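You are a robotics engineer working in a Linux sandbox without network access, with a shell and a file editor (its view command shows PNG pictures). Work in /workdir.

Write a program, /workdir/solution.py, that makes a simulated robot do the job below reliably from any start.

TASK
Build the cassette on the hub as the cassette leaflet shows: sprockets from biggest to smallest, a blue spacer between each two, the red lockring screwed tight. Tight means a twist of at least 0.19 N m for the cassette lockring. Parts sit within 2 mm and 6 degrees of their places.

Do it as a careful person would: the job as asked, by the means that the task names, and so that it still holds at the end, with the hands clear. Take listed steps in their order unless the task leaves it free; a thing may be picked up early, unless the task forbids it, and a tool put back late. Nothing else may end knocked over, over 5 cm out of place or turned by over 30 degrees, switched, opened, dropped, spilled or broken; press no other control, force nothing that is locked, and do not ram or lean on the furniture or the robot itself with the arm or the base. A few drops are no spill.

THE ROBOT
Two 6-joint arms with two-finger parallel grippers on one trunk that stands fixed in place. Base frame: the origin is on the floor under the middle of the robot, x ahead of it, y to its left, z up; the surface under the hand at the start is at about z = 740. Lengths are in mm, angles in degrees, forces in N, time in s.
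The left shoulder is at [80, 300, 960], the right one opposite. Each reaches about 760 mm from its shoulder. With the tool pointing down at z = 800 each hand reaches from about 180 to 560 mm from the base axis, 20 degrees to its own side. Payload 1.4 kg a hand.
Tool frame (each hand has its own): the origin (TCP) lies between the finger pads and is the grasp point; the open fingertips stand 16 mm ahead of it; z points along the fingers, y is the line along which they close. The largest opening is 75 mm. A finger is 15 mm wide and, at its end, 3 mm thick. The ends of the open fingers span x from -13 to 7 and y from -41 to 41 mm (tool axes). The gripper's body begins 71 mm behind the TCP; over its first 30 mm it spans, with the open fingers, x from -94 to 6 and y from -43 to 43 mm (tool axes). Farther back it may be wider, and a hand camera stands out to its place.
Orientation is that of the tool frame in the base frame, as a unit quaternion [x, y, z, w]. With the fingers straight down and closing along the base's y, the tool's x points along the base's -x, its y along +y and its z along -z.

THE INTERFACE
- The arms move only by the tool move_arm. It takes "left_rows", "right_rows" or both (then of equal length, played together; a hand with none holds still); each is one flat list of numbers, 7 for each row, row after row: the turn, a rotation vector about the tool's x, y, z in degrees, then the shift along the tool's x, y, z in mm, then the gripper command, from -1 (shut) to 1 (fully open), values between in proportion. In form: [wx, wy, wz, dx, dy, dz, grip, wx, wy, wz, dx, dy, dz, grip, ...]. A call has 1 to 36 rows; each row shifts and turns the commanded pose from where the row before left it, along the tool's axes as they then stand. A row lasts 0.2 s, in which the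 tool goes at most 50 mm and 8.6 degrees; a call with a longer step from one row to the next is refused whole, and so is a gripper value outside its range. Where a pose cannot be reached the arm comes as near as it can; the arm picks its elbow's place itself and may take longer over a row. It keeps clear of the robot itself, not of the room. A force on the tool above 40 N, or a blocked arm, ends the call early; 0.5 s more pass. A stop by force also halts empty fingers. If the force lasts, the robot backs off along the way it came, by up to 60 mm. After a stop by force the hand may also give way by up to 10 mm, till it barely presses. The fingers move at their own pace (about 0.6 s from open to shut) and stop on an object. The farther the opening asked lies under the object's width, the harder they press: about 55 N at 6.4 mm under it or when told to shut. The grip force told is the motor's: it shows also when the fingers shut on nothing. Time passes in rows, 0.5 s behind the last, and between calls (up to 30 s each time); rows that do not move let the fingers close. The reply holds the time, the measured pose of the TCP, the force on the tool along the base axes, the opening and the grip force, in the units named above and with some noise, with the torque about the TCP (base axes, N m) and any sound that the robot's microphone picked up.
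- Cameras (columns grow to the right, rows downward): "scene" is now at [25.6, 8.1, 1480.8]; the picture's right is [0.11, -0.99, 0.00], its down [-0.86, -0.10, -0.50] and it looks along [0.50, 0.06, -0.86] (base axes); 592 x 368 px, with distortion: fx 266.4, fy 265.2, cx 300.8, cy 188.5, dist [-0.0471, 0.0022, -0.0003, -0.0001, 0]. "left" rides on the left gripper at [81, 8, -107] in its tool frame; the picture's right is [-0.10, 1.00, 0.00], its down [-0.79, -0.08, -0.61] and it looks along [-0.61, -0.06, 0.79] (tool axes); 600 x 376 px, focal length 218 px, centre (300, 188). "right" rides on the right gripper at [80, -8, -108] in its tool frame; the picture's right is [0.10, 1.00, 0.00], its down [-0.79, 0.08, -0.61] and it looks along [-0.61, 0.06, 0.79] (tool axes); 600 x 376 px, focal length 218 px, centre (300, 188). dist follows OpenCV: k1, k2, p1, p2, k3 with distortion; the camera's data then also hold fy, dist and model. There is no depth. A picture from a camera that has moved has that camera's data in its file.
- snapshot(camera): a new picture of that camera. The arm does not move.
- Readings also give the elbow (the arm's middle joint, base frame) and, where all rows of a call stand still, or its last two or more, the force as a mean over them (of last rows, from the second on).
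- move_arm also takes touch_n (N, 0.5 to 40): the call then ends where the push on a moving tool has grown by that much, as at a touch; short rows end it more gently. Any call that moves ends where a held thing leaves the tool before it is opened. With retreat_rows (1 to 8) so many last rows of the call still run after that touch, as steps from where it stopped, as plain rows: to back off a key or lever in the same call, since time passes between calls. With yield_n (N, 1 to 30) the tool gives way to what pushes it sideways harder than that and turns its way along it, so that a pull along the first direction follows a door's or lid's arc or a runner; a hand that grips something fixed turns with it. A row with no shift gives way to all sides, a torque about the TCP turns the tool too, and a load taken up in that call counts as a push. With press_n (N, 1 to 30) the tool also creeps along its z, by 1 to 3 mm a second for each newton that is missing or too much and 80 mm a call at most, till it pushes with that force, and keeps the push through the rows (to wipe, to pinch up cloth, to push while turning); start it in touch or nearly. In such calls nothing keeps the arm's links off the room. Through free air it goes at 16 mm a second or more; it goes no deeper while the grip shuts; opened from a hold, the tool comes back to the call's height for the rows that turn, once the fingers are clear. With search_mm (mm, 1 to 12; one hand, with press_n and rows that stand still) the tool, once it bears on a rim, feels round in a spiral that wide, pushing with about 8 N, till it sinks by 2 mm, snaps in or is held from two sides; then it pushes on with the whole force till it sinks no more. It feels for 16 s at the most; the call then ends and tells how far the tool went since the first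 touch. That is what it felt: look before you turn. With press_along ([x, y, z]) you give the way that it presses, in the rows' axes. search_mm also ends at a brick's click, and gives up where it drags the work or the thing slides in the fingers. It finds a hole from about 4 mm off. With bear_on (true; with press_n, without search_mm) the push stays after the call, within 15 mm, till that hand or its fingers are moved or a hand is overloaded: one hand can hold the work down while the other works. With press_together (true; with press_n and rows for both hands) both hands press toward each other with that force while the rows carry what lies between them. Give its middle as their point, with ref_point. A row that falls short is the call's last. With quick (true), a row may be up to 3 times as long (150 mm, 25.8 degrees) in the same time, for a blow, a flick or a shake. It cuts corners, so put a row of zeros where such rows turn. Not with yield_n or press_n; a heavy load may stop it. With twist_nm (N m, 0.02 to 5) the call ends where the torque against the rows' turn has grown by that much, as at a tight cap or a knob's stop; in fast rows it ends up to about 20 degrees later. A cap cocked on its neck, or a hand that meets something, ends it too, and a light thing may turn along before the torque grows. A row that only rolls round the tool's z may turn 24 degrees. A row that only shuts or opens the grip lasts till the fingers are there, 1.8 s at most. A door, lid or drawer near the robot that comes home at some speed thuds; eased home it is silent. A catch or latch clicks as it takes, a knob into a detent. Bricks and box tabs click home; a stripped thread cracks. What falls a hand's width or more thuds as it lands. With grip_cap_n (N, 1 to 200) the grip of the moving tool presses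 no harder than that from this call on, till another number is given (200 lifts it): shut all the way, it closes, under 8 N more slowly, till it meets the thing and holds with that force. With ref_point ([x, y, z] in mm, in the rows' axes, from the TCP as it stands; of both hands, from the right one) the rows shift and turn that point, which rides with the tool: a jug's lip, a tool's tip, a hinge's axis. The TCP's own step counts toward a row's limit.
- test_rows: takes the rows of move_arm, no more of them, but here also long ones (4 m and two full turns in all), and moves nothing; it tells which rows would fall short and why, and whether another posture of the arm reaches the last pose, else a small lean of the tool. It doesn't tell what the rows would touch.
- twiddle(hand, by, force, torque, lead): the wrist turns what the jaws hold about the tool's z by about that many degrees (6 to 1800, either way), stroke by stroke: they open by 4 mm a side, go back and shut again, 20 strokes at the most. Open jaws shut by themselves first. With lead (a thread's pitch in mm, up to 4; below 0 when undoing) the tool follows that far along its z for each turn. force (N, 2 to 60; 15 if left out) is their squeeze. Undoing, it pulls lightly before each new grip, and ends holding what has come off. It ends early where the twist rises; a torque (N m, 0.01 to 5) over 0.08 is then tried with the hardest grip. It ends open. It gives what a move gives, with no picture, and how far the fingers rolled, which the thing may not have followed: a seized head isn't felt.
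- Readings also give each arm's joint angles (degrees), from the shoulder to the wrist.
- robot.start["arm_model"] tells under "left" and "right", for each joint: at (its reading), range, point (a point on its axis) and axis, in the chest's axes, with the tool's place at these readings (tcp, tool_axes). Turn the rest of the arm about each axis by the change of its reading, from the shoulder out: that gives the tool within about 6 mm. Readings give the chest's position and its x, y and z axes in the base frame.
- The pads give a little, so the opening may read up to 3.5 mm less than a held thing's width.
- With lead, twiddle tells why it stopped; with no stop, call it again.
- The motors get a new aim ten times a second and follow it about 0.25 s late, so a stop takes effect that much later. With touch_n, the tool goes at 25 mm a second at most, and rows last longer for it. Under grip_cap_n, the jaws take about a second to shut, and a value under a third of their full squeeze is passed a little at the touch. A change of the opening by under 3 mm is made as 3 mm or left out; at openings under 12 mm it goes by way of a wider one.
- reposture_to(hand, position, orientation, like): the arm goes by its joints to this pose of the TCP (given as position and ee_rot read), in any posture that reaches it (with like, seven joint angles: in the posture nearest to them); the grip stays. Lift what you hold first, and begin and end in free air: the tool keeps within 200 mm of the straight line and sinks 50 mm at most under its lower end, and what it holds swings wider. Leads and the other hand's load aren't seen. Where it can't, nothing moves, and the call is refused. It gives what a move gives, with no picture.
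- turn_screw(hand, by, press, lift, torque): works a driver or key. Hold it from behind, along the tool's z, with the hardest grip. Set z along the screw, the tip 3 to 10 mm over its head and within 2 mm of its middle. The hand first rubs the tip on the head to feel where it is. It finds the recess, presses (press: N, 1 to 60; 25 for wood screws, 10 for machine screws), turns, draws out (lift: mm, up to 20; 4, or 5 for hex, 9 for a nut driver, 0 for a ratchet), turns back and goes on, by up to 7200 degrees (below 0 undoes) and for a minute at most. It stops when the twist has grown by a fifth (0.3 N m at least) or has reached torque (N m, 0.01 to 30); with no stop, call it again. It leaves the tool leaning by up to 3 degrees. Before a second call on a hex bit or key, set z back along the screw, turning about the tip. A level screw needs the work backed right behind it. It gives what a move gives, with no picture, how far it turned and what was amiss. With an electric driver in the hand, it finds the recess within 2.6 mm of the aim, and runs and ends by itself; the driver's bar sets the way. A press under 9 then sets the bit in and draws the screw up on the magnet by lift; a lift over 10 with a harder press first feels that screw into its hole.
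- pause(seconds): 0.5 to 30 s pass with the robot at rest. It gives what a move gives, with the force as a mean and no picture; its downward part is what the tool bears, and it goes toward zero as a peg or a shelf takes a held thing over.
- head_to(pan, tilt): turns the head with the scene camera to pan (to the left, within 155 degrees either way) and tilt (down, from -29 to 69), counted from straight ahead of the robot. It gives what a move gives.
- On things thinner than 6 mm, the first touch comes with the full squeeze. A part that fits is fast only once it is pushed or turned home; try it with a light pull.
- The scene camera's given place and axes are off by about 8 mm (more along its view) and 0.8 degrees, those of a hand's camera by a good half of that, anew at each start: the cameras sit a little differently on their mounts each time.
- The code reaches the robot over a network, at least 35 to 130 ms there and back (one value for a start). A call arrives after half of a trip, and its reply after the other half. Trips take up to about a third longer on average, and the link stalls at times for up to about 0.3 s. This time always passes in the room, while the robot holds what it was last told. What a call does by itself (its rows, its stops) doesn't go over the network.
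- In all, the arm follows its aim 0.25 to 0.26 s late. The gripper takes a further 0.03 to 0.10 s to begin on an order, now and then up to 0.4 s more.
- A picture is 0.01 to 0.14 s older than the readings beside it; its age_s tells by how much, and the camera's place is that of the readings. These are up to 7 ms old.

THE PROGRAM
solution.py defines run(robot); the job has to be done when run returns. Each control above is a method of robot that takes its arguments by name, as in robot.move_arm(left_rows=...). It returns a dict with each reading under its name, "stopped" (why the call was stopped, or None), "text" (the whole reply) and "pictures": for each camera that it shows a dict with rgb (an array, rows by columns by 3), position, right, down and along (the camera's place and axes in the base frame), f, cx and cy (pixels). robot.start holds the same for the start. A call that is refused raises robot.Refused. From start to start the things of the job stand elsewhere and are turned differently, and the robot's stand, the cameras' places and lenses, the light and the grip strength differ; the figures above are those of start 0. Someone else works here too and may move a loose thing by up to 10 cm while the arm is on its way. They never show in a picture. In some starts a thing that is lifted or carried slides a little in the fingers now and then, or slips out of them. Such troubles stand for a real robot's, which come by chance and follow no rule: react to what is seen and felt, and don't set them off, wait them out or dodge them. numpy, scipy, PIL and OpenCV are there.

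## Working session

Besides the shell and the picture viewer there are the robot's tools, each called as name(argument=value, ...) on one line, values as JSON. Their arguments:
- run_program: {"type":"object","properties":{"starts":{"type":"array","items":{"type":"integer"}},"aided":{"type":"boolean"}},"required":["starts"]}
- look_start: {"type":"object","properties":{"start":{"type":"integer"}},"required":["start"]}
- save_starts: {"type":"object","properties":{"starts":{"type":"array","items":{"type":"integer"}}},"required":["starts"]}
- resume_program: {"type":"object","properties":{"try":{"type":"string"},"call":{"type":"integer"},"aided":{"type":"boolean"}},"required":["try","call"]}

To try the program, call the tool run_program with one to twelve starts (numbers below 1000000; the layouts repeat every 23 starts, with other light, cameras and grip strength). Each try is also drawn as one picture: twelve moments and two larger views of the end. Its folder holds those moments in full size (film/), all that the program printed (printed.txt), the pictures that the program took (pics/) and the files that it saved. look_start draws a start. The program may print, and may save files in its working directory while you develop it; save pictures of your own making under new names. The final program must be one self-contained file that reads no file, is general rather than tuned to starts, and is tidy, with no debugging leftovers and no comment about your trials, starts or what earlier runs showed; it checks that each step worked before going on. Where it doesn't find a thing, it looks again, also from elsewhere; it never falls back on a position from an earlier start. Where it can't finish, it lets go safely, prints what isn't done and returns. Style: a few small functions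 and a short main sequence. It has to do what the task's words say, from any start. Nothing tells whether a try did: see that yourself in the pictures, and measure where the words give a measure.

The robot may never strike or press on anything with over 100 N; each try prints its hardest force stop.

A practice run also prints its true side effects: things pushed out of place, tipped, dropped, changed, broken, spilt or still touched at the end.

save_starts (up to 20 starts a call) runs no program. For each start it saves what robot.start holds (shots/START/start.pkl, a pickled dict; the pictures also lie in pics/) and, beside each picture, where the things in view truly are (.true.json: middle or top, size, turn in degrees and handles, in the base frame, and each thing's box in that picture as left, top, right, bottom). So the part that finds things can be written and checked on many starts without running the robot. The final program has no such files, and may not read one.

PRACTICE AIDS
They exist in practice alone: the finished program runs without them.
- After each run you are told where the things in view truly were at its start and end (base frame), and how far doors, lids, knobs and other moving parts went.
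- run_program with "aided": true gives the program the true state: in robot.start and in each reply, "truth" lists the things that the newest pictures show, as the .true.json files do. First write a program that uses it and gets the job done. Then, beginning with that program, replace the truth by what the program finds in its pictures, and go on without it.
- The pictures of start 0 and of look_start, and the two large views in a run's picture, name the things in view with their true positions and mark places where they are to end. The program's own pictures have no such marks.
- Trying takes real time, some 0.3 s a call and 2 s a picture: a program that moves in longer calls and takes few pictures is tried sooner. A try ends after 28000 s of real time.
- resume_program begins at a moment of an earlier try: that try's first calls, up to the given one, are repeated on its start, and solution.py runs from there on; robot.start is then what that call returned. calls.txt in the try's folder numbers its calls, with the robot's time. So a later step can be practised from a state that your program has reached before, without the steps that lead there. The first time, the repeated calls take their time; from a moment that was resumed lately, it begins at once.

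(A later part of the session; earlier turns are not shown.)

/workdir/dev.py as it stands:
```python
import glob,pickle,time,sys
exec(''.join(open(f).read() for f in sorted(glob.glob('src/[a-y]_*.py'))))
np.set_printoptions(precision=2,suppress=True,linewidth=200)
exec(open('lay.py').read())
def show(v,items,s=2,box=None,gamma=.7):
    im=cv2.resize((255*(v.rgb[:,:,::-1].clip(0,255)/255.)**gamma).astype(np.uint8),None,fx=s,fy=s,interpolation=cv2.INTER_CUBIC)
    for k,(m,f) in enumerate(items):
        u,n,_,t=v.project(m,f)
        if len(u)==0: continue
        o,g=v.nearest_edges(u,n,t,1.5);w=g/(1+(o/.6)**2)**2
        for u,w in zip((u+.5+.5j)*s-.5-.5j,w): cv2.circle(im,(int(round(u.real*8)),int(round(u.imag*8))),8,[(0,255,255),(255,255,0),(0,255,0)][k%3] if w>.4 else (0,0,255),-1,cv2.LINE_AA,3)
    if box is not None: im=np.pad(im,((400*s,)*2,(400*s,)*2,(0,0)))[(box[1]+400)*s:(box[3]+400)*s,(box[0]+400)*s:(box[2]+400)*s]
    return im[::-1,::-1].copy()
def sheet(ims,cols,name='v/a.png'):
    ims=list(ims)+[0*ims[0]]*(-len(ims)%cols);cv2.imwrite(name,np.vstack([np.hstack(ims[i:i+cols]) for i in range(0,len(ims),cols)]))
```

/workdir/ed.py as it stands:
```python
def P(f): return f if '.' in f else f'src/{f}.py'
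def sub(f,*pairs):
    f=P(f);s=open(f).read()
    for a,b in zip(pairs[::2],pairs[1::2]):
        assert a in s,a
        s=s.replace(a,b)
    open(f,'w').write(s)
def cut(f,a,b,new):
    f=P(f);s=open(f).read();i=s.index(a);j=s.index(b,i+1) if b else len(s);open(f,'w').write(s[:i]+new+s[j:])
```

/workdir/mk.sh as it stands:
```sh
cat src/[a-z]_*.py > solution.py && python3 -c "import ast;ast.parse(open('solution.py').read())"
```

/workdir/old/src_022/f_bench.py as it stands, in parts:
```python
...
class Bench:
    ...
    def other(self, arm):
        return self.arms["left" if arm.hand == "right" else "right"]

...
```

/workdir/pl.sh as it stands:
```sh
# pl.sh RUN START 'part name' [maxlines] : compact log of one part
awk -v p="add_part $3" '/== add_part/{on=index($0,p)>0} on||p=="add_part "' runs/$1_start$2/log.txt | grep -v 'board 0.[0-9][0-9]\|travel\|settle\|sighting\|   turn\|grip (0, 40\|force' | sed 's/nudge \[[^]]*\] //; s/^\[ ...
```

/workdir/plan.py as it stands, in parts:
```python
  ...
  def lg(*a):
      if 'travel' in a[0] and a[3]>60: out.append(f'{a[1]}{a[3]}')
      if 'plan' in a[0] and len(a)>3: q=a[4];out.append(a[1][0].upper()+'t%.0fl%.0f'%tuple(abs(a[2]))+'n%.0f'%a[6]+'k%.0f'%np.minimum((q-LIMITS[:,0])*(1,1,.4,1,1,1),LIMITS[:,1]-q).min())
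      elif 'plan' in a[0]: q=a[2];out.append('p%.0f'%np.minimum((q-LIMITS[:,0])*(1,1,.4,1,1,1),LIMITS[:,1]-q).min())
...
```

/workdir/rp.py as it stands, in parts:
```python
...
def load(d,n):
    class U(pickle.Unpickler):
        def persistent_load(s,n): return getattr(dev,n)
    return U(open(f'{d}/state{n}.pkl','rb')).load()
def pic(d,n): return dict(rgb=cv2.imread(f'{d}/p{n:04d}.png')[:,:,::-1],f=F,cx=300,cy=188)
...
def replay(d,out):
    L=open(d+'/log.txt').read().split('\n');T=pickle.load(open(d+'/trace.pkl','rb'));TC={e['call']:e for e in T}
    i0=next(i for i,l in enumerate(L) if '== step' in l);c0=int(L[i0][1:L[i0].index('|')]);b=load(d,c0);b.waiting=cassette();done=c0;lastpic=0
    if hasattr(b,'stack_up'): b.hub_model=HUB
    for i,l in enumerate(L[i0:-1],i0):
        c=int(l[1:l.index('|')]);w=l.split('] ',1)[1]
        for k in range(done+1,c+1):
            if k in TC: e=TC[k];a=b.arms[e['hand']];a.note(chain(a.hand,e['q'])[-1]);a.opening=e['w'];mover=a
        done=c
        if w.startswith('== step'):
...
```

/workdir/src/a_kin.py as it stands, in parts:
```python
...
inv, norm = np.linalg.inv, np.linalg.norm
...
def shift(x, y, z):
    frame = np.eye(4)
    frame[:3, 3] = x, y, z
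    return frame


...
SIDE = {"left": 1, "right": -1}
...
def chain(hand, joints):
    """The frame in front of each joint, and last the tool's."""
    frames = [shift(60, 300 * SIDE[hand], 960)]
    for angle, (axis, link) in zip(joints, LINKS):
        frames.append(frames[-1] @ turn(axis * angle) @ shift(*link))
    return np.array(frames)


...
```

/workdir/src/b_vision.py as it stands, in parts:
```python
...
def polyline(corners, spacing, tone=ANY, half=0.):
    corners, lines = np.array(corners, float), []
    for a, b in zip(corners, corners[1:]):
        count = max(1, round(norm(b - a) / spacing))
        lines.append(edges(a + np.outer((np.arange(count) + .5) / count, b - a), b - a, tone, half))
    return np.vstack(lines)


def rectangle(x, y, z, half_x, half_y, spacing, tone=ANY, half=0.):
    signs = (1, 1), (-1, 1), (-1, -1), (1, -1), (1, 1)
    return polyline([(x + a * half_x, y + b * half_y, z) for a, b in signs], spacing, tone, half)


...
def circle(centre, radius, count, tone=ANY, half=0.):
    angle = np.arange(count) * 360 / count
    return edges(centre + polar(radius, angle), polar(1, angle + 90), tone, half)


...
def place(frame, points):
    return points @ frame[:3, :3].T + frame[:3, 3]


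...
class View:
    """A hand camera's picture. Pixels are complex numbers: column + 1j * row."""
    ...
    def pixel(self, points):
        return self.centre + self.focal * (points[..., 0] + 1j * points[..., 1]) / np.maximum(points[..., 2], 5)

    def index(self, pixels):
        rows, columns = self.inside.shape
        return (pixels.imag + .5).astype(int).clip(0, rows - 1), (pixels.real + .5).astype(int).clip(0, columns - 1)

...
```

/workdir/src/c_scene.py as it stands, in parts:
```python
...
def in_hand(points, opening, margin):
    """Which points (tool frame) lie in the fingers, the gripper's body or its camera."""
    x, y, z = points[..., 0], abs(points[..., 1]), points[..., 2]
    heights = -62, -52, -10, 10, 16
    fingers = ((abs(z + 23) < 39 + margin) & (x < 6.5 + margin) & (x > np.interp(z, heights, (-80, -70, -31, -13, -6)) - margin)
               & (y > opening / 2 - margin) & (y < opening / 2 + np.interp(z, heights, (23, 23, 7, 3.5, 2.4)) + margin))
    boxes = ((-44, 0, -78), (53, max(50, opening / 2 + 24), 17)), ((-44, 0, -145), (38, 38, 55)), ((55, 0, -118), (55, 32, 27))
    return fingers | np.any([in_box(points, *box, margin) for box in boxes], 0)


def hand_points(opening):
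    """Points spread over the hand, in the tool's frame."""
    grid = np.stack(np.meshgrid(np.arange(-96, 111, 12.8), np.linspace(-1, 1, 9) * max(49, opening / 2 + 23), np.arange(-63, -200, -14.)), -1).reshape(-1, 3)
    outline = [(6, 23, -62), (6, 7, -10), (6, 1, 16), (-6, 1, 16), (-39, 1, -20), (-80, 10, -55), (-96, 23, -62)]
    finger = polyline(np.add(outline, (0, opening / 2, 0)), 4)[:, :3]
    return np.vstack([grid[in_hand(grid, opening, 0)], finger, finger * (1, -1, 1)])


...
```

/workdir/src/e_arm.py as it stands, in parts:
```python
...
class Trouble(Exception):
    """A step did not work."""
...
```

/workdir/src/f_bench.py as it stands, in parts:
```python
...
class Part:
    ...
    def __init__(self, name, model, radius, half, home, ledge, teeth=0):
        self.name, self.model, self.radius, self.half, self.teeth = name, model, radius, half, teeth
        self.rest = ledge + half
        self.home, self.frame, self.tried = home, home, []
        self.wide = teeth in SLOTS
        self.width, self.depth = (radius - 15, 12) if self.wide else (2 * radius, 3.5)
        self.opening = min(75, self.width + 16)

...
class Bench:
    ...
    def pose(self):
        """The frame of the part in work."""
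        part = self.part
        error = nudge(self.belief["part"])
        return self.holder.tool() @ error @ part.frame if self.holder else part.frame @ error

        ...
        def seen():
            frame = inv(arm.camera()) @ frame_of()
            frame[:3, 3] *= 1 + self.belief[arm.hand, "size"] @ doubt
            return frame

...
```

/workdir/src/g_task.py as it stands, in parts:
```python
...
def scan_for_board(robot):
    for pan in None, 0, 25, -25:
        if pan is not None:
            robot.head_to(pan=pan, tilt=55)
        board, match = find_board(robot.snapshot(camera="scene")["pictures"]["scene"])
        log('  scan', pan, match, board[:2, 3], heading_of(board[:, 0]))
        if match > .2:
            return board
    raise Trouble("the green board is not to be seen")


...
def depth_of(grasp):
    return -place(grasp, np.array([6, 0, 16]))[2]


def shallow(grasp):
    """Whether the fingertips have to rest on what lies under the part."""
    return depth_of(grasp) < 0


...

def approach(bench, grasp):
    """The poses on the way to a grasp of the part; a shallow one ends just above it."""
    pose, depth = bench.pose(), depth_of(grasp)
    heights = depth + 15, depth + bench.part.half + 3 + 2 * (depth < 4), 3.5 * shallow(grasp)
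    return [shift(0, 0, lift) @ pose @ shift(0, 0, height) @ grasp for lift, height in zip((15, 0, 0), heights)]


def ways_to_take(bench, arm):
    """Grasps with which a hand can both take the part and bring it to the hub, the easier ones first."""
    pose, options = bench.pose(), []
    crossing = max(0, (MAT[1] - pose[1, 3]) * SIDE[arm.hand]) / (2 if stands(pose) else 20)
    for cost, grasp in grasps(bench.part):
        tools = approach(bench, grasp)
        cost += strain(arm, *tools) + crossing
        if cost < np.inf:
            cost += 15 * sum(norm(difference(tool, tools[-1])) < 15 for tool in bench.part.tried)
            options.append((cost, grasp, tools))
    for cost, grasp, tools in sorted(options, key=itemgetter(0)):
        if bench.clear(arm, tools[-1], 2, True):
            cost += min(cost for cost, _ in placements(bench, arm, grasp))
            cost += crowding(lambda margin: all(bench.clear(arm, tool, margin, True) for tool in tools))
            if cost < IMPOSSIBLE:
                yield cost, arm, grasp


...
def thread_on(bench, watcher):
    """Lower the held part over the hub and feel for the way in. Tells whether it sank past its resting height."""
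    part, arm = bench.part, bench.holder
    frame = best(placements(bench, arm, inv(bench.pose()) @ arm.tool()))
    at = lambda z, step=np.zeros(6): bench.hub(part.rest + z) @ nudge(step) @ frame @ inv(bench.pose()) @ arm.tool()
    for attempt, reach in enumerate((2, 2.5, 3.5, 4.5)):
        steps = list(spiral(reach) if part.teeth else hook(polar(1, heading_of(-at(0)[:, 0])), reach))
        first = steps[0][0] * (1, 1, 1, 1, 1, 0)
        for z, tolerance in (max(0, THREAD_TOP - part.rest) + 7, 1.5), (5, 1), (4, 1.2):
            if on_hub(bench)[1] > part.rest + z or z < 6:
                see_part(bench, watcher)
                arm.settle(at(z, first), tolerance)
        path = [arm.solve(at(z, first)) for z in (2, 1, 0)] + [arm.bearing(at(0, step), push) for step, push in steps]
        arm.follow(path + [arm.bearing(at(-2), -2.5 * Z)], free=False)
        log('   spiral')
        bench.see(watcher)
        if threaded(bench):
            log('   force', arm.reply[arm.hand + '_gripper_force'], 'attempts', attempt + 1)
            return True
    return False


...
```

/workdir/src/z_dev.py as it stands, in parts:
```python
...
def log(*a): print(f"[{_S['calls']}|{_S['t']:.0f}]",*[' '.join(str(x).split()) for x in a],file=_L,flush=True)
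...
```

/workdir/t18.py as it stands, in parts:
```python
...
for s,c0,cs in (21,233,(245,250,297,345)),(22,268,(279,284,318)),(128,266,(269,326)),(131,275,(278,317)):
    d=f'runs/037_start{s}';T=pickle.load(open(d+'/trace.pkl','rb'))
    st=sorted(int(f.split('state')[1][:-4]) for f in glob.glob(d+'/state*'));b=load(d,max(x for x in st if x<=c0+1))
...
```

View /workdir/runs/037_start21/film.png

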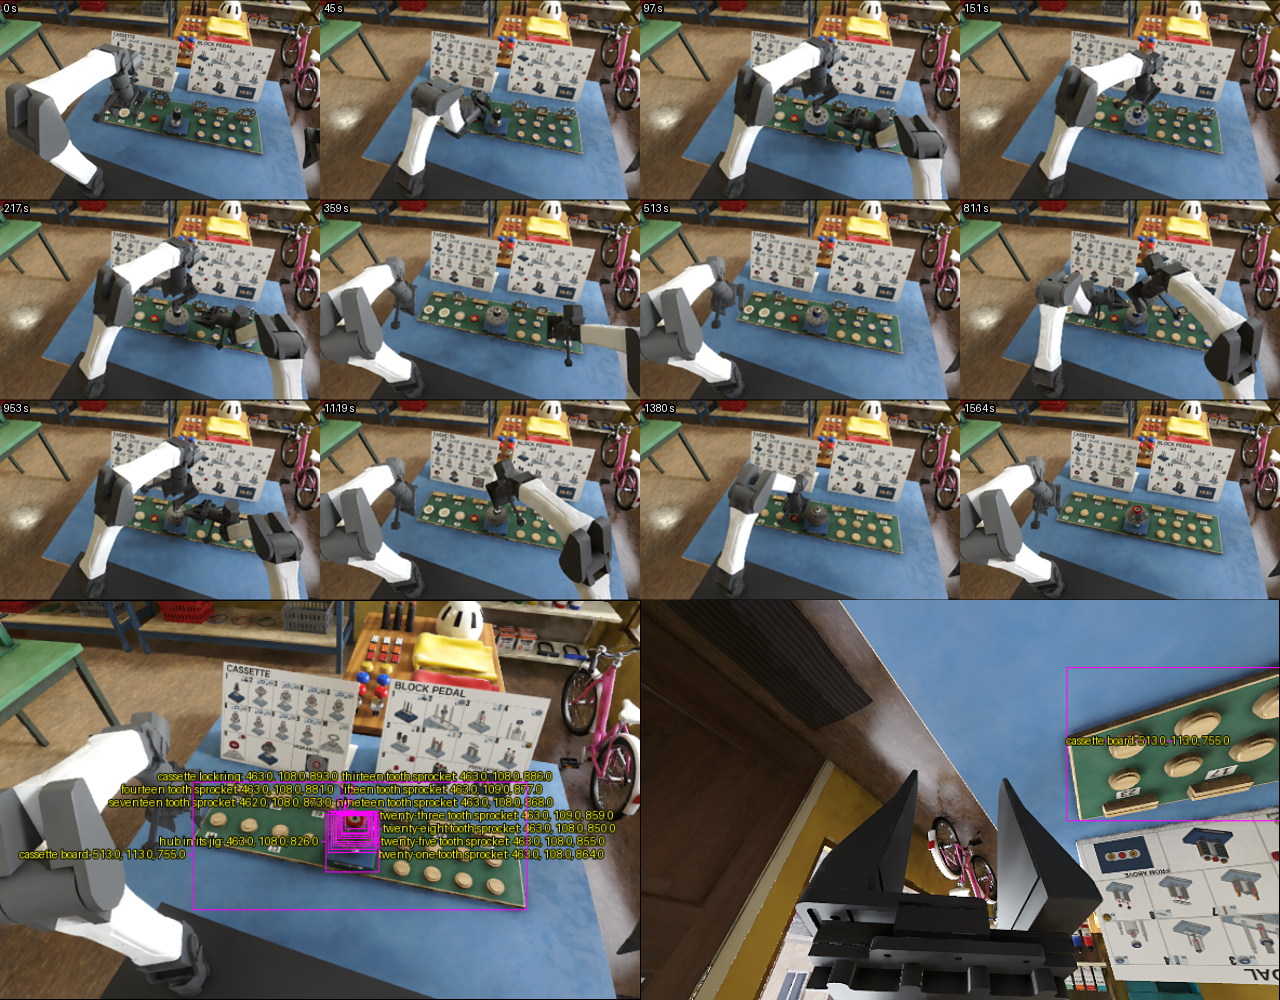

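```bash
cd /workdir && cat > t19.py <<'E'
from rp import *
d='runs/037_start21';T=pickle.load(open(d+'/trace.pkl','rb'));L=open(d+'/log.txt').read().split('\n')
ims=[]
for key,k in ('== put_on 28',1),('== put_on 23',1),('== pinch 25',0),('== pinch 23',1):
    i=next(i for i,l in enumerate(L) if key in l);b=load(d,int(L[i][1:L[i].index('|')]))
    l=[l for l in L[i:] if ' pic' in l][k];c=int(l[1:l.index('|')]);h='left' if ' l ' in l else 'right';a=b.arms[h]
    E={x:[e for e in T if e['call']<=c and e['hand']==x][-1] for x in SIDE}
    cam=E[h]['tool']@a.mount;o=E[a.other.hand];v=View(pic(d,c))
    im=cv2.resize((255*(v.rgb[:,:,::-1].clip(0,255)/255.)**.5).astype(np.uint8),None,fx=1.15,fy=1.15,interpolation=cv2.INTER_CUBIC)
    w=o['w']/2
    for P,col in (polyline([(6,w+23,-62),(6,w+7,-10),(6,w,16),(-6,w,16),(-39,w+1,-20),(-80,w+10,-55),(-96,w+23,-62)],4)[:,:3],(0,255,255)),(rectangle(-44,0,-62,53,50,5)[:,:3],(0,0,255)),(np.vstack([rectangle(55,0,-91,55,32,5),rectangle(55,0,-145,55,32,5)])[:,:3],(0,255,0)):
        P=np.vstack([P,P*(1,-1,1)]);u=v.pixel(place(inv(cam)@o['tool'],P))*1.15
        for x in u: cv2.circle(im,(int(x.real),int(x.imag)),1,col,-1)
    ims.append(im[::-1,::-1])
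sheet(ims,2)
E
python3 t19.py
```

```text
(no output)
```

View /workdir/v/a.png

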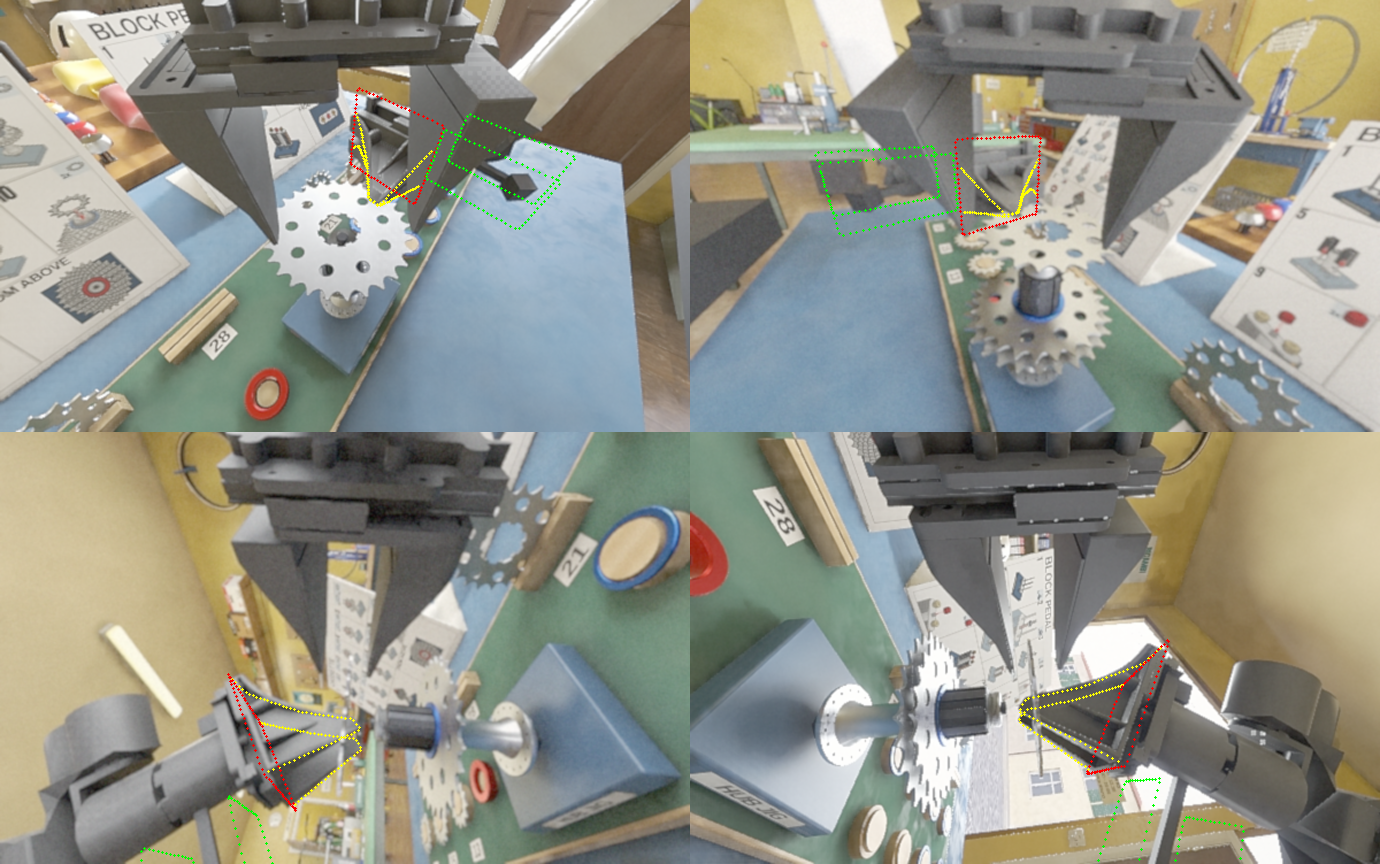

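```bash
cd /workdir && cat > t19.py <<'E'
from rp import *
ims=[]
for s,key,k,mid in (21,'== put_on 28',1,(20,0,-70)),(17,'== put_on 25',1,(20,0,-70)),(19,'== put_on 28',2,(20,0,-70)),(21,'== pinch 25',0,(-40,0,-50)),(21,'== pinch 23',1,(-40,0,-50)),(22,'== put_on 21',2,(20,0,-70)):
    d=f'runs/037_start{s}';T=pickle.load(open(d+'/trace.pkl','rb'));L=open(d+'/log.txt').read().split('\n')
    i=next(i for i,l in enumerate(L) if key in l);b=load(d,int(L[i][1:L[i].index('|')]))
    l=[l for l in L[i:] if ' pic' in l][k];c=int(l[1:l.index('|')]);h='left' if ' l ' in l else 'right';a=b.arms[h]
    E={x:[e for e in T if e['call']<=c and e['hand']==x][-1] for x in SIDE}
    cam=E[h]['tool']@a.mount;o=E[a.other.hand];v=View(pic(d,c));F_=inv(cam)@o['tool'];m=place(F_,np.array(mid));S=2.1*m[2]/218;u0=v.pixel(m)
    print(s,a.other.given_mount[:3,3],a.other.mount[:3,3])
    im=cv2.warpAffine((255*(v.rgb[:,:,::-1].clip(0,255)/255.)**.5).astype(np.uint8),np.array([[S,0,230-S*u0.real],[0,S,200-S*u0.imag]]),(460,400),flags=cv2.INTER_CUBIC)
    w=o['w']/2
    for P,col in (polyline([(6,w+23,-62),(6,w+7,-10),(6,w,16),(-6,w,16),(-39,w+1,-20),(-80,w+10,-55),(-96,w+23,-62)],4)[:,:3],(0,255,255)),(rectangle(-44,0,-62,53,50,5)[:,:3],(0,0,255)),(np.array(list(product(range(60,121,10),[0],range(-140,-79,10)))),(0,255,0)):
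        P=np.vstack([P,P*(1,-1,1)]);u=(v.pixel(place(F_,P))-u0)*S+230+200j
        for x in u: cv2.circle(im,(int(x.real),int(x.imag)),1,col,-1)
    for M,col in (a.other.given_mount,(255,0,255)),(a.other.mount,(255,255,0)):
        x=(v.pixel(place(F_,M[:3,3]))-u0)*S+230+200j;cv2.circle(im,(int(x.real),int(x.imag)),3,col,-1)
    ims.append(im[::-1,::-1])
sheet(ims,3)
E
python3 t19.py
```

```text
21 [  79.52   -8.46 -108.19] [  77.37   -7.38 -102.66]
17 [  79.34   -8.17 -108.17] [  81.6    -4.46 -112.28]
19 [  79.42   -8.29 -107.97] [  78.13   -7.99 -110.24]
21 [  80.58    7.83 -108.53] [  78.96    7.63 -100.39]
21 [  79.52   -8.46 -108.19] [  77.37   -7.38 -102.66]
22 [  80.97    7.86 -108.97] [  80.03   10.39 -111.31]
```

View /workdir/v/a.png

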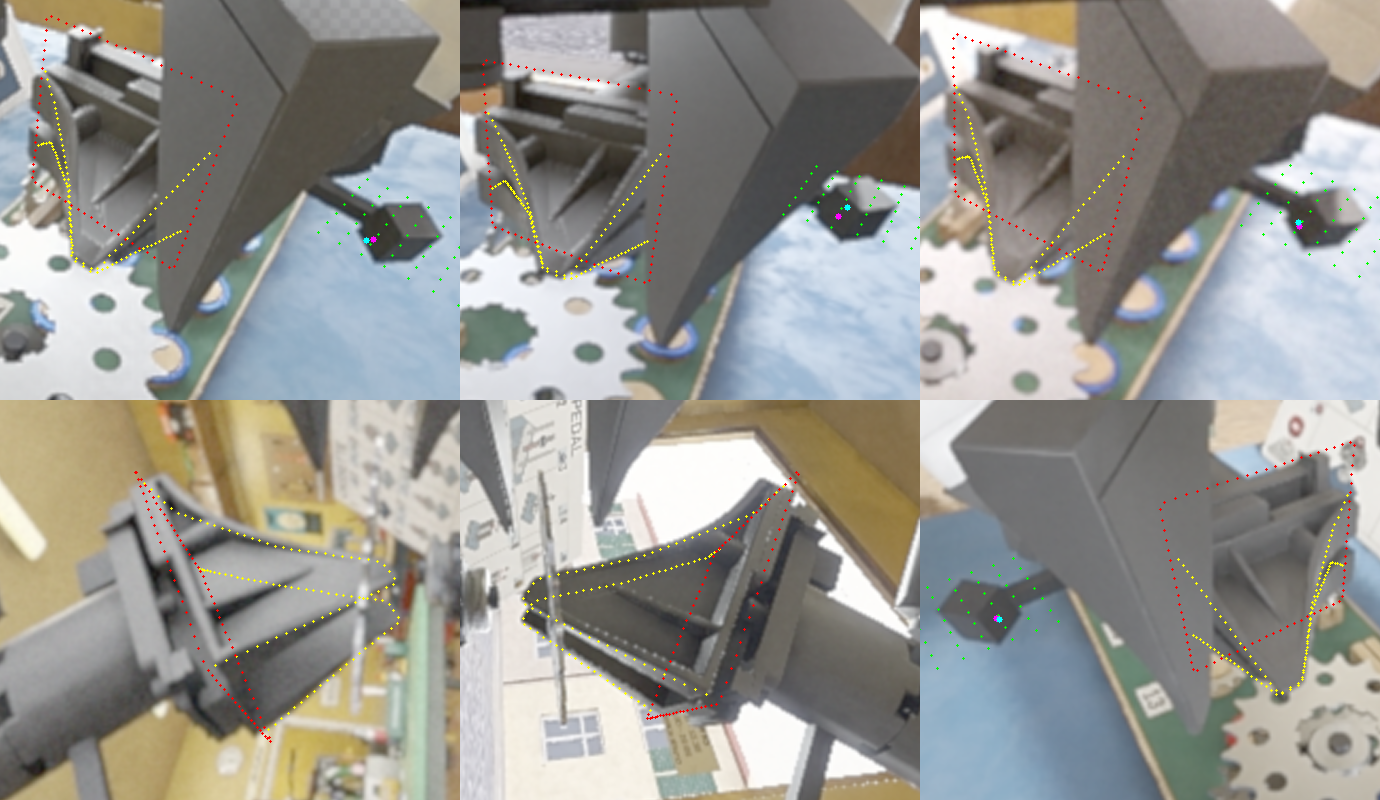

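```bash
cd /workdir && cat > t18.py <<'E'
from rp import *
np.set_printoptions(precision=0)
for s,c0,cs in (21,233,(240,245,250,297,345)),(22,268,(274,279,284,318)),(128,266,(269,326)),(131,275,(278,317)):
    d=f'runs/037_start{s}';T=pickle.load(open(d+'/trace.pkl','rb'))
    st=sorted(int(f.split('state')[1][:-4]) for f in glob.glob(d+'/state*'));b=load(d,max(x for x in st if x<=c0+1));a=b.arms['right']
    for c in cs:
        e=[e for e in T if e['call']<=c and e['hand']=='right'][-1];R=chain('right',e['q'])[-1][:3,:3]
        f=R.T@e['f'];m=R.T@e['m']*1000;r=np.cross(f,m)/(f@f);cam=place(e['tool'],np.array([88,-8,-118]))
        print(s,e['call'],'f_tool',f,'line at z=0,-55,-110',*[r+f*(z-r[2])/f[2] for z in (0,-55,-110)],'cam',cam,'r17 %.0f'%norm(cam[1:]-(-336,789)),'cmd-q',(e['cmd']-e['q'])*10)
E
python3 t18.py | sed 's/array//g; s/\.//g'
```

```text
21 240 f_tool [-0  6  2] line at z=0,-55,-110 [-9 48  0] [  -2 -124  -55] [   5 -297 -110] cam [ -58 -361  852] r17 68 cmd-q [ 2 -9  2 -6 -0  1]
21 245 f_tool [ -4  -1 -13] line at z=0,-55,-110 [-6 18  0] [-21  13 -55] [ -37    8 -110] cam [ -45 -360  855] r17 70 cmd-q [ -6   5 -21  28  -5   3]
21 250 f_tool [ -6  -2 -23] line at z=0,-55,-110 [-10  25   0] [-24  20 -55] [ -38   14 -110] cam [ -42 -359  858] r17 72 cmd-q [ -6  -4 -29  39 -14   7]
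21 297 f_tool [ -6  -3 -26] line at z=0,-55,-110 [-9 19  0] [-23  11 -55] [ -36    4 -110] cam [ -42 -360  852] r17 67 cmd-q [ -6  -4 -32  42 -16  11]
21 345 f_tool [ -8  -8 -28] line at z=0,-55,-110 [-6 24  0] [-22   9 -55] [ -38   -7 -110] cam [ -42 -360  851] r17 66 cmd-q [ -7   4 -29  39 -18   7]
22 274 f_tool [1 3 1] line at z=0,-55,-110 [25 10  0] [ -11 -105  -55] [ -47 -221 -110] cam [ -57 -360  859] r17 73 cmd-q [  7 -12  -3   2  -7  -3]
22 279 f_tool [ -4  -3 -14] line at z=0,-55,-110 [-8 23  0] [-25  10 -55] [ -43   -4 -110] cam [ -39 -358  862] r17 76 cmd-q [  3   9 -20  28 -22  -1]
22 284 f_tool [ -6  -8 -23] line at z=0,-55,-110 [-10  24   0] [-25   4 -55] [ -40  -16 -110] cam [ -36 -355  863] r17 77 cmd-q [  3  12 -29  37 -28   1]
22 318 f_tool [2 4 3] line at z=0,-55,-110 [12 33 -0] [-31 -58 -55] [ -75 -150 -110] cam [ -35 -357  860] r17 74 cmd-q [ 4 -7  2 12 -6  1]
128 269 f_tool [ -3 -14 -10] line at z=0,-55,-110 [-61 112   0] [-74  40 -55] [ -87  -31 -110] cam [ -63 -350  898] r17 110 cmd-q [ -7  30  -5  63 -25 -30]
128 326 f_tool [-1  3 -1] line at z=0,-55,-110 [ 11 -94   0] [-48  35 -55] [-108  163 -110] cam [ -36 -360  858] r17 73 cmd-q [-0 -9 -6  4  1  5]
131 278 f_tool [ -2 -14 -14] line at z=0,-55,-110 [-67  89   0] [-75  35 -55] [ -82  -20 -110] cam [ -65 -355  901] r17 113 cmd-q [ -2  37 -11  71 -31 -31]
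131 317 f_tool [-0 -1 -2] line at z=0,-55,-110 [-7 30  0] [-10   5 -55] [ -13  -20 -110] cam [ -43 -360  852] r17 68 cmd-q [ 3 -4 -5 -4 -0  0]
```

```bash
cd /workdir && python3 - <<'E'
from ed import *
cut('g_task','def approach(','def ways_to_take(','''def approach(bench, grasp):
    """The poses on the way to a grasp, along the slanting fingers; for a shallow one they end just above it."""
    tool, depth = bench.pose() @ grasp, depth_of(grasp)
    backs = depth + 15, depth + bench.part.half + 3 + 2 * (depth < 4), 3.5 * shallow(grasp)
    return [shift(0, 0, lift) @ tool @ shift(-.3 * back, 0, -back) for lift, back in zip((15, 0, 0), backs)]


''')
sub('f_bench',"self.opening = min(75, self.width + 16)","self.opening = min(75, self.width + (22 if self.wide else 16))")
sub('c_scene',"(-80, -70, -31, -13, -6)","(-96, -96, -39, -13, -6)",
"((55, 0, -118), (55, 32, 27))","((55, 0, -117), (55, 26, 21))",
"(-6, 1, 16), (-39, 1, -20), (-80, 10, -55), (-96, 23, -62)]","(-6, 1, 16), (-13, 1, 10), (-96, 23, -52), (-96, 1, -52), (-13, 1, 10)]")
E
sh mk.sh; sh pl.sh 037 128 28-tooth 40;  sh pl.sh 037 131 28-tooth 40
```

```text
37 == put_on 28-tooth sprocket
40 0.79 [2.3 2.9 920.2] [-0.6 0.4] h[0.1 -1.1 63.]
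51 spiral
53 0.76 [-0.8 1. 888.8] [-0.3 2.4] h[1. -0.8 63.4]
58 spiral
60 0.77 [-1.2 -0.1 889.1] [-0.7 2.3] h[1.6 -0.8 63.5]
66 spiral
68 0.76 [-0. 1.4 888.5] [-0.3 2.5] h[2.2 -0.8 63.3]
73 spiral
74 0.79 [-0.8 2.5 879.2] [1.3 3.5] h[1.6 -1.2 64.]
75 down [0.1 0.4 2.6]
76 down [0.4 0.2 2.6]
77 down [0.4 0.4 2.2]
78 down [0.6 0.2 1.8]
80 grip (5.5,) -> 5.3 0.3
83 0.78 [-0.6 2.1 848.7] [-0.2 0.2]
83 SEATED -0.67 0.3

41 == put_on 28-tooth sprocket
50 0.79 [-0.8 0.6 892.6] [0.7 1.2] h[2. -0.5 65.6]
52 spiral
54 0.79 [-1.7 1.3 888.] [-0.7 -0.1] h[2.4 0.8 65.1]
61 spiral
62 0.79 [-0.8 1.1 888.2] [-0.5 0.2] h[2.6 0.5 65.2]
69 spiral
71 0.78 [-0.5 0.1 888.8] [-0.7 0.1] h[2.8 0.6 65.3]
76 spiral
77 0.82 [-1.8 2.1 880.1] [0.9 1.6] h[2.7 -0. 65.6]
78 down [0.1 0.2 1.4]
80 grip (5.6,) -> 5.5 0.1
83 0.82 [-1.9 1.9 849.] [-0.1 0.1]
83 SEATED -0.40 0.1
```

```bash
cd /workdir && cat > t20.py <<'E'
import sys,glob,re,numpy as np,collections
np.set_printoptions(precision=1,suppress=True,linewidth=200)
D=collections.defaultdict(list)
for r in sys.argv[1:]:
  for d in sorted(glob.glob(f'runs/{r}_start*')):
    for l in open(d+'/log.txt'):
        if '== add_part' in l: n=l.split('add_part ')[1].strip()[:8];at=0
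        elif 'ONHUB' in l and 'FAIL' not in l: v=[float(x) for x in re.findall(r'-?\d+\.\d*',l.split('ONHUB')[1])][:6]
        elif 'spiral' in l: at+=1
        elif 'SEATED' in l: D[n].append(v+[at,float(l.split()[-2]),float(l.split()[-1])])
for n,v in D.items():
    v=np.array(v);print(n,len(v),'xy',v[:,:2].mean(0),v[:,:2].std(0),'phase',v[:,5].mean().round(1),v[:,5].std().round(1),'dz',v[:,7].min(),v[:,7].max(),'slant',v[:,8].max(),'multi',*[x[[0,1,5,6]] for x in v if x[6]>1])
E
python3 t20.py 032 037
```

```text
28-tooth 23 xy [-0.2  0.2] [0.7 1. ] phase -0.4 0.4 dz -0.67 1.17 slant 0.3 multi [-1.5  2.   0.3  4. ] [-0.6  2.1 -0.6  4. ] [-1.9  1.9 -0.3  4. ]
spacer 1 23 xy [0.2 0.4] [0.5 0.5] phase -0.9 14.9 dz -0.43 1.46 slant 2.5 multi
25-tooth 23 xy [ 0.2 -0.5] [0.2 0.2] phase -0.3 0.3 dz -0.42 0.93 slant 0.8 multi [ 0.4 -1.   0.1  3. ]
spacer 2 23 xy [0.1 0.2] [0.4 0.4] phase 2.7 8.9 dz -0.39 1.6 slant 4.0 multi
23-tooth 23 xy [0.4 1. ] [0.2 0.3] phase 0.7 0.5 dz -0.45 0.49 slant 1.2 multi [0.2 0.2 0.  2. ]
spacer 3 23 xy [0.1 0. ] [0.3 0.3] phase 0.1 0.2 dz -0.33 1.33 slant 1.9 multi
21-tooth 22 xy [0.3 0.8] [0.2 0.3] phase 0.1 0.6 dz -0.57 0.62 slant 0.9 multi
spacer 4 22 xy [-0.  -0.1] [0.5 0.5] phase -4.5 17.9 dz -0.06 1.08 slant 3.3 multi
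19-tooth 22 xy [ 0.3 -0.7] [0.2 0.2] phase -0.4 0.7 dz 0.29 1.19 slant 0.5 multi
spacer 5 22 xy [0.1 0.2] [0.4 0.3] phase -8.1 17.6 dz -0.04 1.24 slant 2.6 multi
17-tooth 22 xy [0.2 0.6] [0.2 0.3] phase 0.1 0.7 dz 0.09 1.34 slant 1.8 multi
spacer 6 22 xy [0.3 0.2] [0.4 0.4] phase 0.9 4.1 dz 0.1 1.5 slant 3.0 multi
15-tooth 22 xy [0.1 0. ] [0.2 0.3] phase 0.1 0.3 dz 0.53 1.51 slant 0.8 multi
spacer 7 22 xy [0.5 0.3] [0.3 0.3] phase 0.9 4.1 dz -0.26 1.54 slant 2.3 multi [ 1.2  1.  -0.2  2. ] [ 0.5  0.1 -0.1  2. ]
14-tooth 22 xy [ 0.3 -0.2] [0.2 0.3] phase -0.1 0.3 dz 0.42 1.39 slant 0.8 multi [ 0.2 -0.1 -1.1  2. ]
spacer 8 22 xy [0.5 0.3] [0.4 0.3] phase -6.2 17.4 dz -0.32 1.8 slant 1.8 multi [  0.6   0.3 -19.8   4. ] [ 1.2  1.  19.9  4. ] [  0.3   0.2 -19.9   4. ]
13-tooth 22 xy [ 0.3 -0.2] [0.3 0.3] phase 0.0 0.3 dz 0.37 1.15 slant 0.5 multi [ 0.5 -0.5  0.   5. ]
```

save_starts(starts=[17,18,19,20,21,22])

```text
shots/17: start.pkl, pics/000_scene.true.json, pics/000_right.true.json, pics/000_left.true.json
shots/18: start.pkl, pics/000_scene.true.json, pics/000_right.true.json, pics/000_left.true.json
shots/19: start.pkl, pics/000_scene.true.json, pics/000_right.true.json, pics/000_left.true.json
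shots/20: start.pkl, pics/000_scene.true.json, pics/000_right.true.json, pics/000_left.true.json
shots/21: start.pkl, pics/000_scene.true.json, pics/000_right.true.json, pics/000_left.true.json
shots/22: start.pkl, pics/000_scene.true.json, pics/000_right.true.json, pics/000_left.true.json
```

```bash
cd /workdir && cat lay.py | cut -c1-600
```

```text
import json,numpy as np
LAY=[]
for s in range(17):
    T={}
    for c in ['scene','left','right']:
        for t in json.load(open(f'shots/{s}/pics/000_{c}.true.json'))['things']: T[(t['name'],tuple(t['centre']))]=t
    S=np.array([k[1][:2] for k,t in T.items() if t['tilt']==90]); u=np.linalg.svd(S-S.mean(0))[2][0]; y=u*np.sign(u[1]); x=np.array([y[1],-y[0]])
    a=np.array([k[1][:2] for k in T if 'twenty-eight' in k[0]][0]); LAY.append((a[0],a[1],np.degrees(np.arctan2(x[1],x[0]))))
```

```bash
cd /workdir && sed -i 's/range(17)/range(23)/' lay.py && python3 - <<'E'
from ed import *
sub('g_task',"enumerate((2, 2.5, 3.5, 4.5))","enumerate((2, 3, 4.5, 5.5))")
sub('plan.py',"+'n%.0f'%a[6]","+'n%.0f'%a[6]+'c'+a[5][5:]")
E
sh mk.sh; (python3 plan.py 0 1 2 3 4 5 6 7 8 9 10 11 > v/p1.txt & python3 plan.py 12 13 14 15 16 17 18 19 20 21 22 > v/p2.txt; wait); cat v/p1.txt v/p2.txt
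```

```text
0 | 28 Lt35l3n5c11k4 l80 p14 | 25 Lt38l6n5c23k5 p14 | 23 Rt38l3n0c1k12 p8 | 21 Rt38l6n0c24k10 r80 p9 | 19 Lt38l6n0c15k10 p14 | 17 Rt37l9n0c19k11 p9 38
1 | 28 Lt35l3n5c12k4 l80 p12 | 25 Lt38l6n5c18k9 p13 | 23 Rt38l3n0c3k11 p11 | 21 Rt38l6n0c26k9 r80 p12 | 19 Lt38l6n0c14k12 p13 | 17 Rt37l9n0c21k10 p12 38
2 | 28 Lt20l6n0c4k11 l80 p6 | 25 Lt35l3n5c2k14 p7 | 23 Rt38l3n0c9k7 p19 | 21 Rt37l9n0c40k6 r80 p19 | 19 Lt26l6n0c5k14 p9 | 17 Rt37l9n5c33k9 p18 37
3 | 28 Lt20l9n0c18k8 l80 p18 | 25 Lt26l6n0c4k10 p18 | 23 Rt38l6n5c13k12 p10 | 21 Rt38l6n0c20k13 r80 p11 | 19 Lt38l6n0c11k13 p19 | 17 Rt37l9n0c25k8 p11 39
4 | 28 Lt35l3n5c13k3 l80 p9 | 25 Lt38l6n5c14k12 p9 | 23 Rt38l6n0c10k11 p12 | 21 Rt37l9n0c39k7 r80 p12 | 19 Lt38l6n0c12k13 p11 | 17 Rt37l9n5c34k8 p12 36
5 | 28 Lt20l6n-5c16k6 l80 p14 | 25 Lt38l3n5c8k12 p15 | 23 Rt38l3n5c14k8 p12 | 21 Rt38l6n0c27k8 r80 p12 | 19 Lt38l6n0c10k14 p17 | 17 Rt37l9n0c29k5 p12 36
6 | 28 Lt35l3n5c14k3 l80 p5 | 25 Lt38l6n5c11k13 p6 | 23 Rt38l6n0c16k7 p14 | 21 Rt37l12n0c57k6 r80 p14 | 19 Lt35l6n0c9k14 p5 | 17 Rt37l12n5c48k7 p15 35
7 | 28 Lt35l3n5c8k7 l80 p11 | 25 Lt38l3n0c2k11 p11 | 23 Rt26l3n0c-10k16 p22 | 21 Rt38l6n0c15k18 r80 p20 | 19 l80 Lt35l3n-5c8k16 p13 | 17 Rt38l6n0c7k15 p21 35
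8 | 28 Lt35l3n5c11k4 l80 p14 | 25 Lt38l6n5c22k6 p15 | 23 Rt38l3n0c-0k13 p9 | 21 Rt38l6n0c23k11 r80 p9 | 19 Lt38l6n0c15k11 p15 | 17 Rt37l9n0c18k12 p9 36
9 | 28 Lt35l3n5c15k2 l80 p18 | 25 Lt38l6n5c12k13 p19 | 23 Rt38l3n0c-2k14 p11 | 21 Rt38l6n0c16k16 r80 p11 | 19 Lt38l6n0c10k13 p19 | 17 Rt38l6n0c13k11 p11 37
10 | 28 Lt35l3n5c13k3 l80 p11 | 25 Lt38l6n5c12k13 p11 | 23 Rt38l6n0c7k13 p13 | 21 Rt37l9n0c36k9 r80 p13 | 19 Lt35l6n0c11k12 p11 | 17 Rt37l9n0c29k5 p13 36
11 | 28 Lt20l9n0c19k7 l80 p19 | 25 Lt26l6n0c8k8 p20 | 23 Rt38l3n5c6k11 p11 | 21 Rt38l6n0c17k17 r80 p11 | 19 Lt38l6n0c12k12 p19 | 17 Rt37l9n0c17k13 p11 36
12 | 28 Lt35l3n5c15k2 l80 p14 | 25 Lt38l3n5c9k11 p15 | 23 Rt38l6n0c7k12 p13 | 21 Rt38l6n0c25k9 r80 p13 | 19 Lt38l6n0c10k15 p17 | 17 Rt37l9n0c24k8 p14 38
13 | 28 Lt35l3n5c13k3 l80 p16 | 25 Lt37l9n-5c26k10 p16 | 23 Rt38l6n0c6k13 p5 | 21 Rt38l6n0c23k11 r80 p5 | 19 Lt37l9n0c27k6 p17 | 17 Rt37l9n0c23k9 p5 36
14 | 28 Lt20l9n0c20k6 l80 p12 | 25 Lt38l6n5c10k14 p11 | 23 Rt38l6n5c19k9 p12 | 21 Rt37l9n0c38k8 r80 p12 | 19 Lt38l6n0c12k13 p13 | 17 r140 Rt38l6n-5c37k5 r120 p12 39
15 | 28 Lt35l3n5c14k3 l80 p17 | 25 Lt38l6n5c16k10 p16 | 23 Rt38l3n0c2k12 p10 | 21 Rt38l6n0c17k14 r80 p11 | 19 Lt38l6n0c14k11 p19 | 17 Rt37l9n0c16k14 p11 38
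16 | 28 Lt20l9n-5c27k6 l80 p21 | 25 Lt35l6n-5c10k14 p20 | 23 Rt38l3n5c5k12 p8 | 21 Rt38l6n-5c16k13 r80 p8 | 19 Lt37l9n0c16k14 p20 | 17 Rt37l9n0c16k14 p8 37
17 | 28 Lt20l6n0c10k7 l80 p8 | 25 Lt38l3n5c7k12 p9 | 23 Rt38l3n0c7k8 p15 | 21 Rt37l9n0c36k9 r80 p17 | 19 Lt32l6n0c7k15 p11 | 17 Rt37l9n0c27k6 p17 35
18 | 28 Lt38l3n0c6k8 l80 p11 | 25 Lt38l3n0c-1k15 p12 | 23 Rt26l3n0c-9k16 p22 | 21 r80 Rt38l6n-5c14k13 r80 p22 | 19 l80 Lt38l3n-5c11k15 l80 p12 | 17 Rt38l6n0c7k15 p21 37
19 | 28 Lt20l9n0c20k6 l80 p19 | 25 Lt38l6n5c10k15 p20 | 23 Rt38l6n0c5k14 p10 | 21 Rt38l6n0c16k16 r80 p10 | 19 Lt38l6n0c12k12 p18 | 17 Rt37l9n0c17k13 p10 36
20 | 28 Lt20l6n0c11k6 l80 p13 | 25 Lt38l3n5c6k12 p15 | 23 Rt38l6n0c5k15 p15 | 21 Rt38l6n0c24k10 r80 p15 | 19 Lt35l6n0c9k15 p15 | 17 Rt37l9n0c22k9 p16 36
21 | 28 Lt35l3n15c27k9 l80 p21 | 25 Lt35l6n-5c10k14 p21 | 23 Rt38l3n0c0k13 p7 | 21 Rt38l6n-5c14k18 r80 p7 | 19 Lt37l9n0c18k13 p20 | 17 Rt38l6n0c9k14 p8 36
22 | 28 Lt26l6n0c2k12 l80 p8 | 25 Lt38l3n0c-1k14 p9 | 23 Rt38l3n0c0k13 p21 | 21 Rt38l6n0c29k6 r80 p19 | 19 Lt26l6n0c6k17 p11 | 17 Rt37l9n0c21k10 p20 35
```

```bash
cd /workdir && cat > t21.py <<'E'
from rp import *
np.set_printoptions(precision=0)
out=[]
for s in 94,99,104,105,106:
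    d=f'runs/034_start{s}';L=open(d+'/log.txt').read().split('\n');seen=set()
    for i,l in enumerate(L):
        if 'TROUBLE' in l and ('no hand' in l or 'no free' in l):
            k=(l.split('TROUBLE ')[1][:9],l.split('Trouble(')[-1])
            if k in seen: continue
            seen.add(k);j=next((j for j in range(i,len(L)) if '== regroup' in L[j]),None)
            if j is None: continue
            c=int(L[j][1:L[j].index('|')]);b=load(d,c);p=b.pose()
            print(s,c,k,re.findall(r"'(\w+)', \d+",l),'pose',p[:3,3],'n',p[:3,2]*100,'hub',b.belief['hub'],'holder',b.holder and b.holder.hand,'stack',[x.name[:2] for x in b.stack],'sh',b.arms['left'].shoulder[:2,3],b.arms['right'].shoulder[:2,3])
E
python3 t21.py
```

```text
Traceback (most recent call last):
  File "/workdir/t21.py", line 12, in <module>
    c=int(L[j][1:L[j].index('|')]);b=load(d,c);p=b.pose()
                                     ~~~~^^^^^
  File "/workdir/rp.py", line 9, in load
    return U(open(f'{d}/state{n}.pkl','rb')).load()
             ~~~~^^^^^^^^^^^^^^^^^^^^^^^^^^
FileNotFoundError: [Errno 2] No such file or directory: 'runs/034_start94/state325.pkl'
```

```bash
cd /workdir && python3 - <<'E'
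from ed import *
sub('t21.py',"b=load(d,c);p=b.pose()","\n            if not os.path.exists(f'{d}/state{c}.pkl'): print(s,c,k,[x for x in L[:i] if 'FOUND' in x][-1]);continue\n            b=load(d,c);p=b.pose()")
E
python3 t21.py
```

```text
94 325 ('lockring ', "'no hand reaches it')") [325|612] FOUND 0.64 [-46.4 -68.5 755. ] [-0.5 0.4]
99 60 ('25-tooth ', "'no hand reaches it')") ['fit_part', 'take', 'reach_for_part'] pose [ -22. -121.  753.] n [ -0.  -0. 100.] hub [ 0. -0.  0.] holder None stack [] sh [-539.  296.] [-591. -302.]
99 189 ('23-tooth ', "'the left hand has no free way')") ['fit_part', 'pinch', '_travel', 'travel'] pose [-125. -114.  887.] n [ -0.   0. 100.] hub [0. 0. 0.] holder None stack [] sh [-539.  296.] [-591. -302.]
99 335 ('spacer 4 ', "'no hand reaches it')") ['fit_part', 'take', 'reach_for_part'] pose [-134. -197.  748.] n [ -6.  -0. 100.] hub [-0. -1. -0.] holder None stack [] sh [-539.  296.] [-591. -302.]
104 241 ('13-tooth ', "'no hand reaches it')") ['fit_part', 'take', 'reach_for_part'] pose [-64. -16. 753.] n [  0.   0. 100.] hub [ 0. -0.  1.] holder None stack ['28', '25', '23'] sh [-502.  179.] [-491. -421.]
105 150 ('23-tooth ', "'no hand reaches there')") ['fit_part', 'pinch', 'best'] pose [ -93. -115.  920.] n [  1.   1. 100.] hub [-0.  1.  0.] holder right stack ['sp'] sh [-454.  168.] [-532. -427.]
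106 115 ('21-tooth ', "'no hand reaches it')") ['fit_part', 'take', 'reach_for_part'] pose [  42. -102.  751.] n [22.  0. 97.] hub [ 0. -0.  1.] holder None stack ['28'] sh [-547.  146.] [-495. -452.]
```

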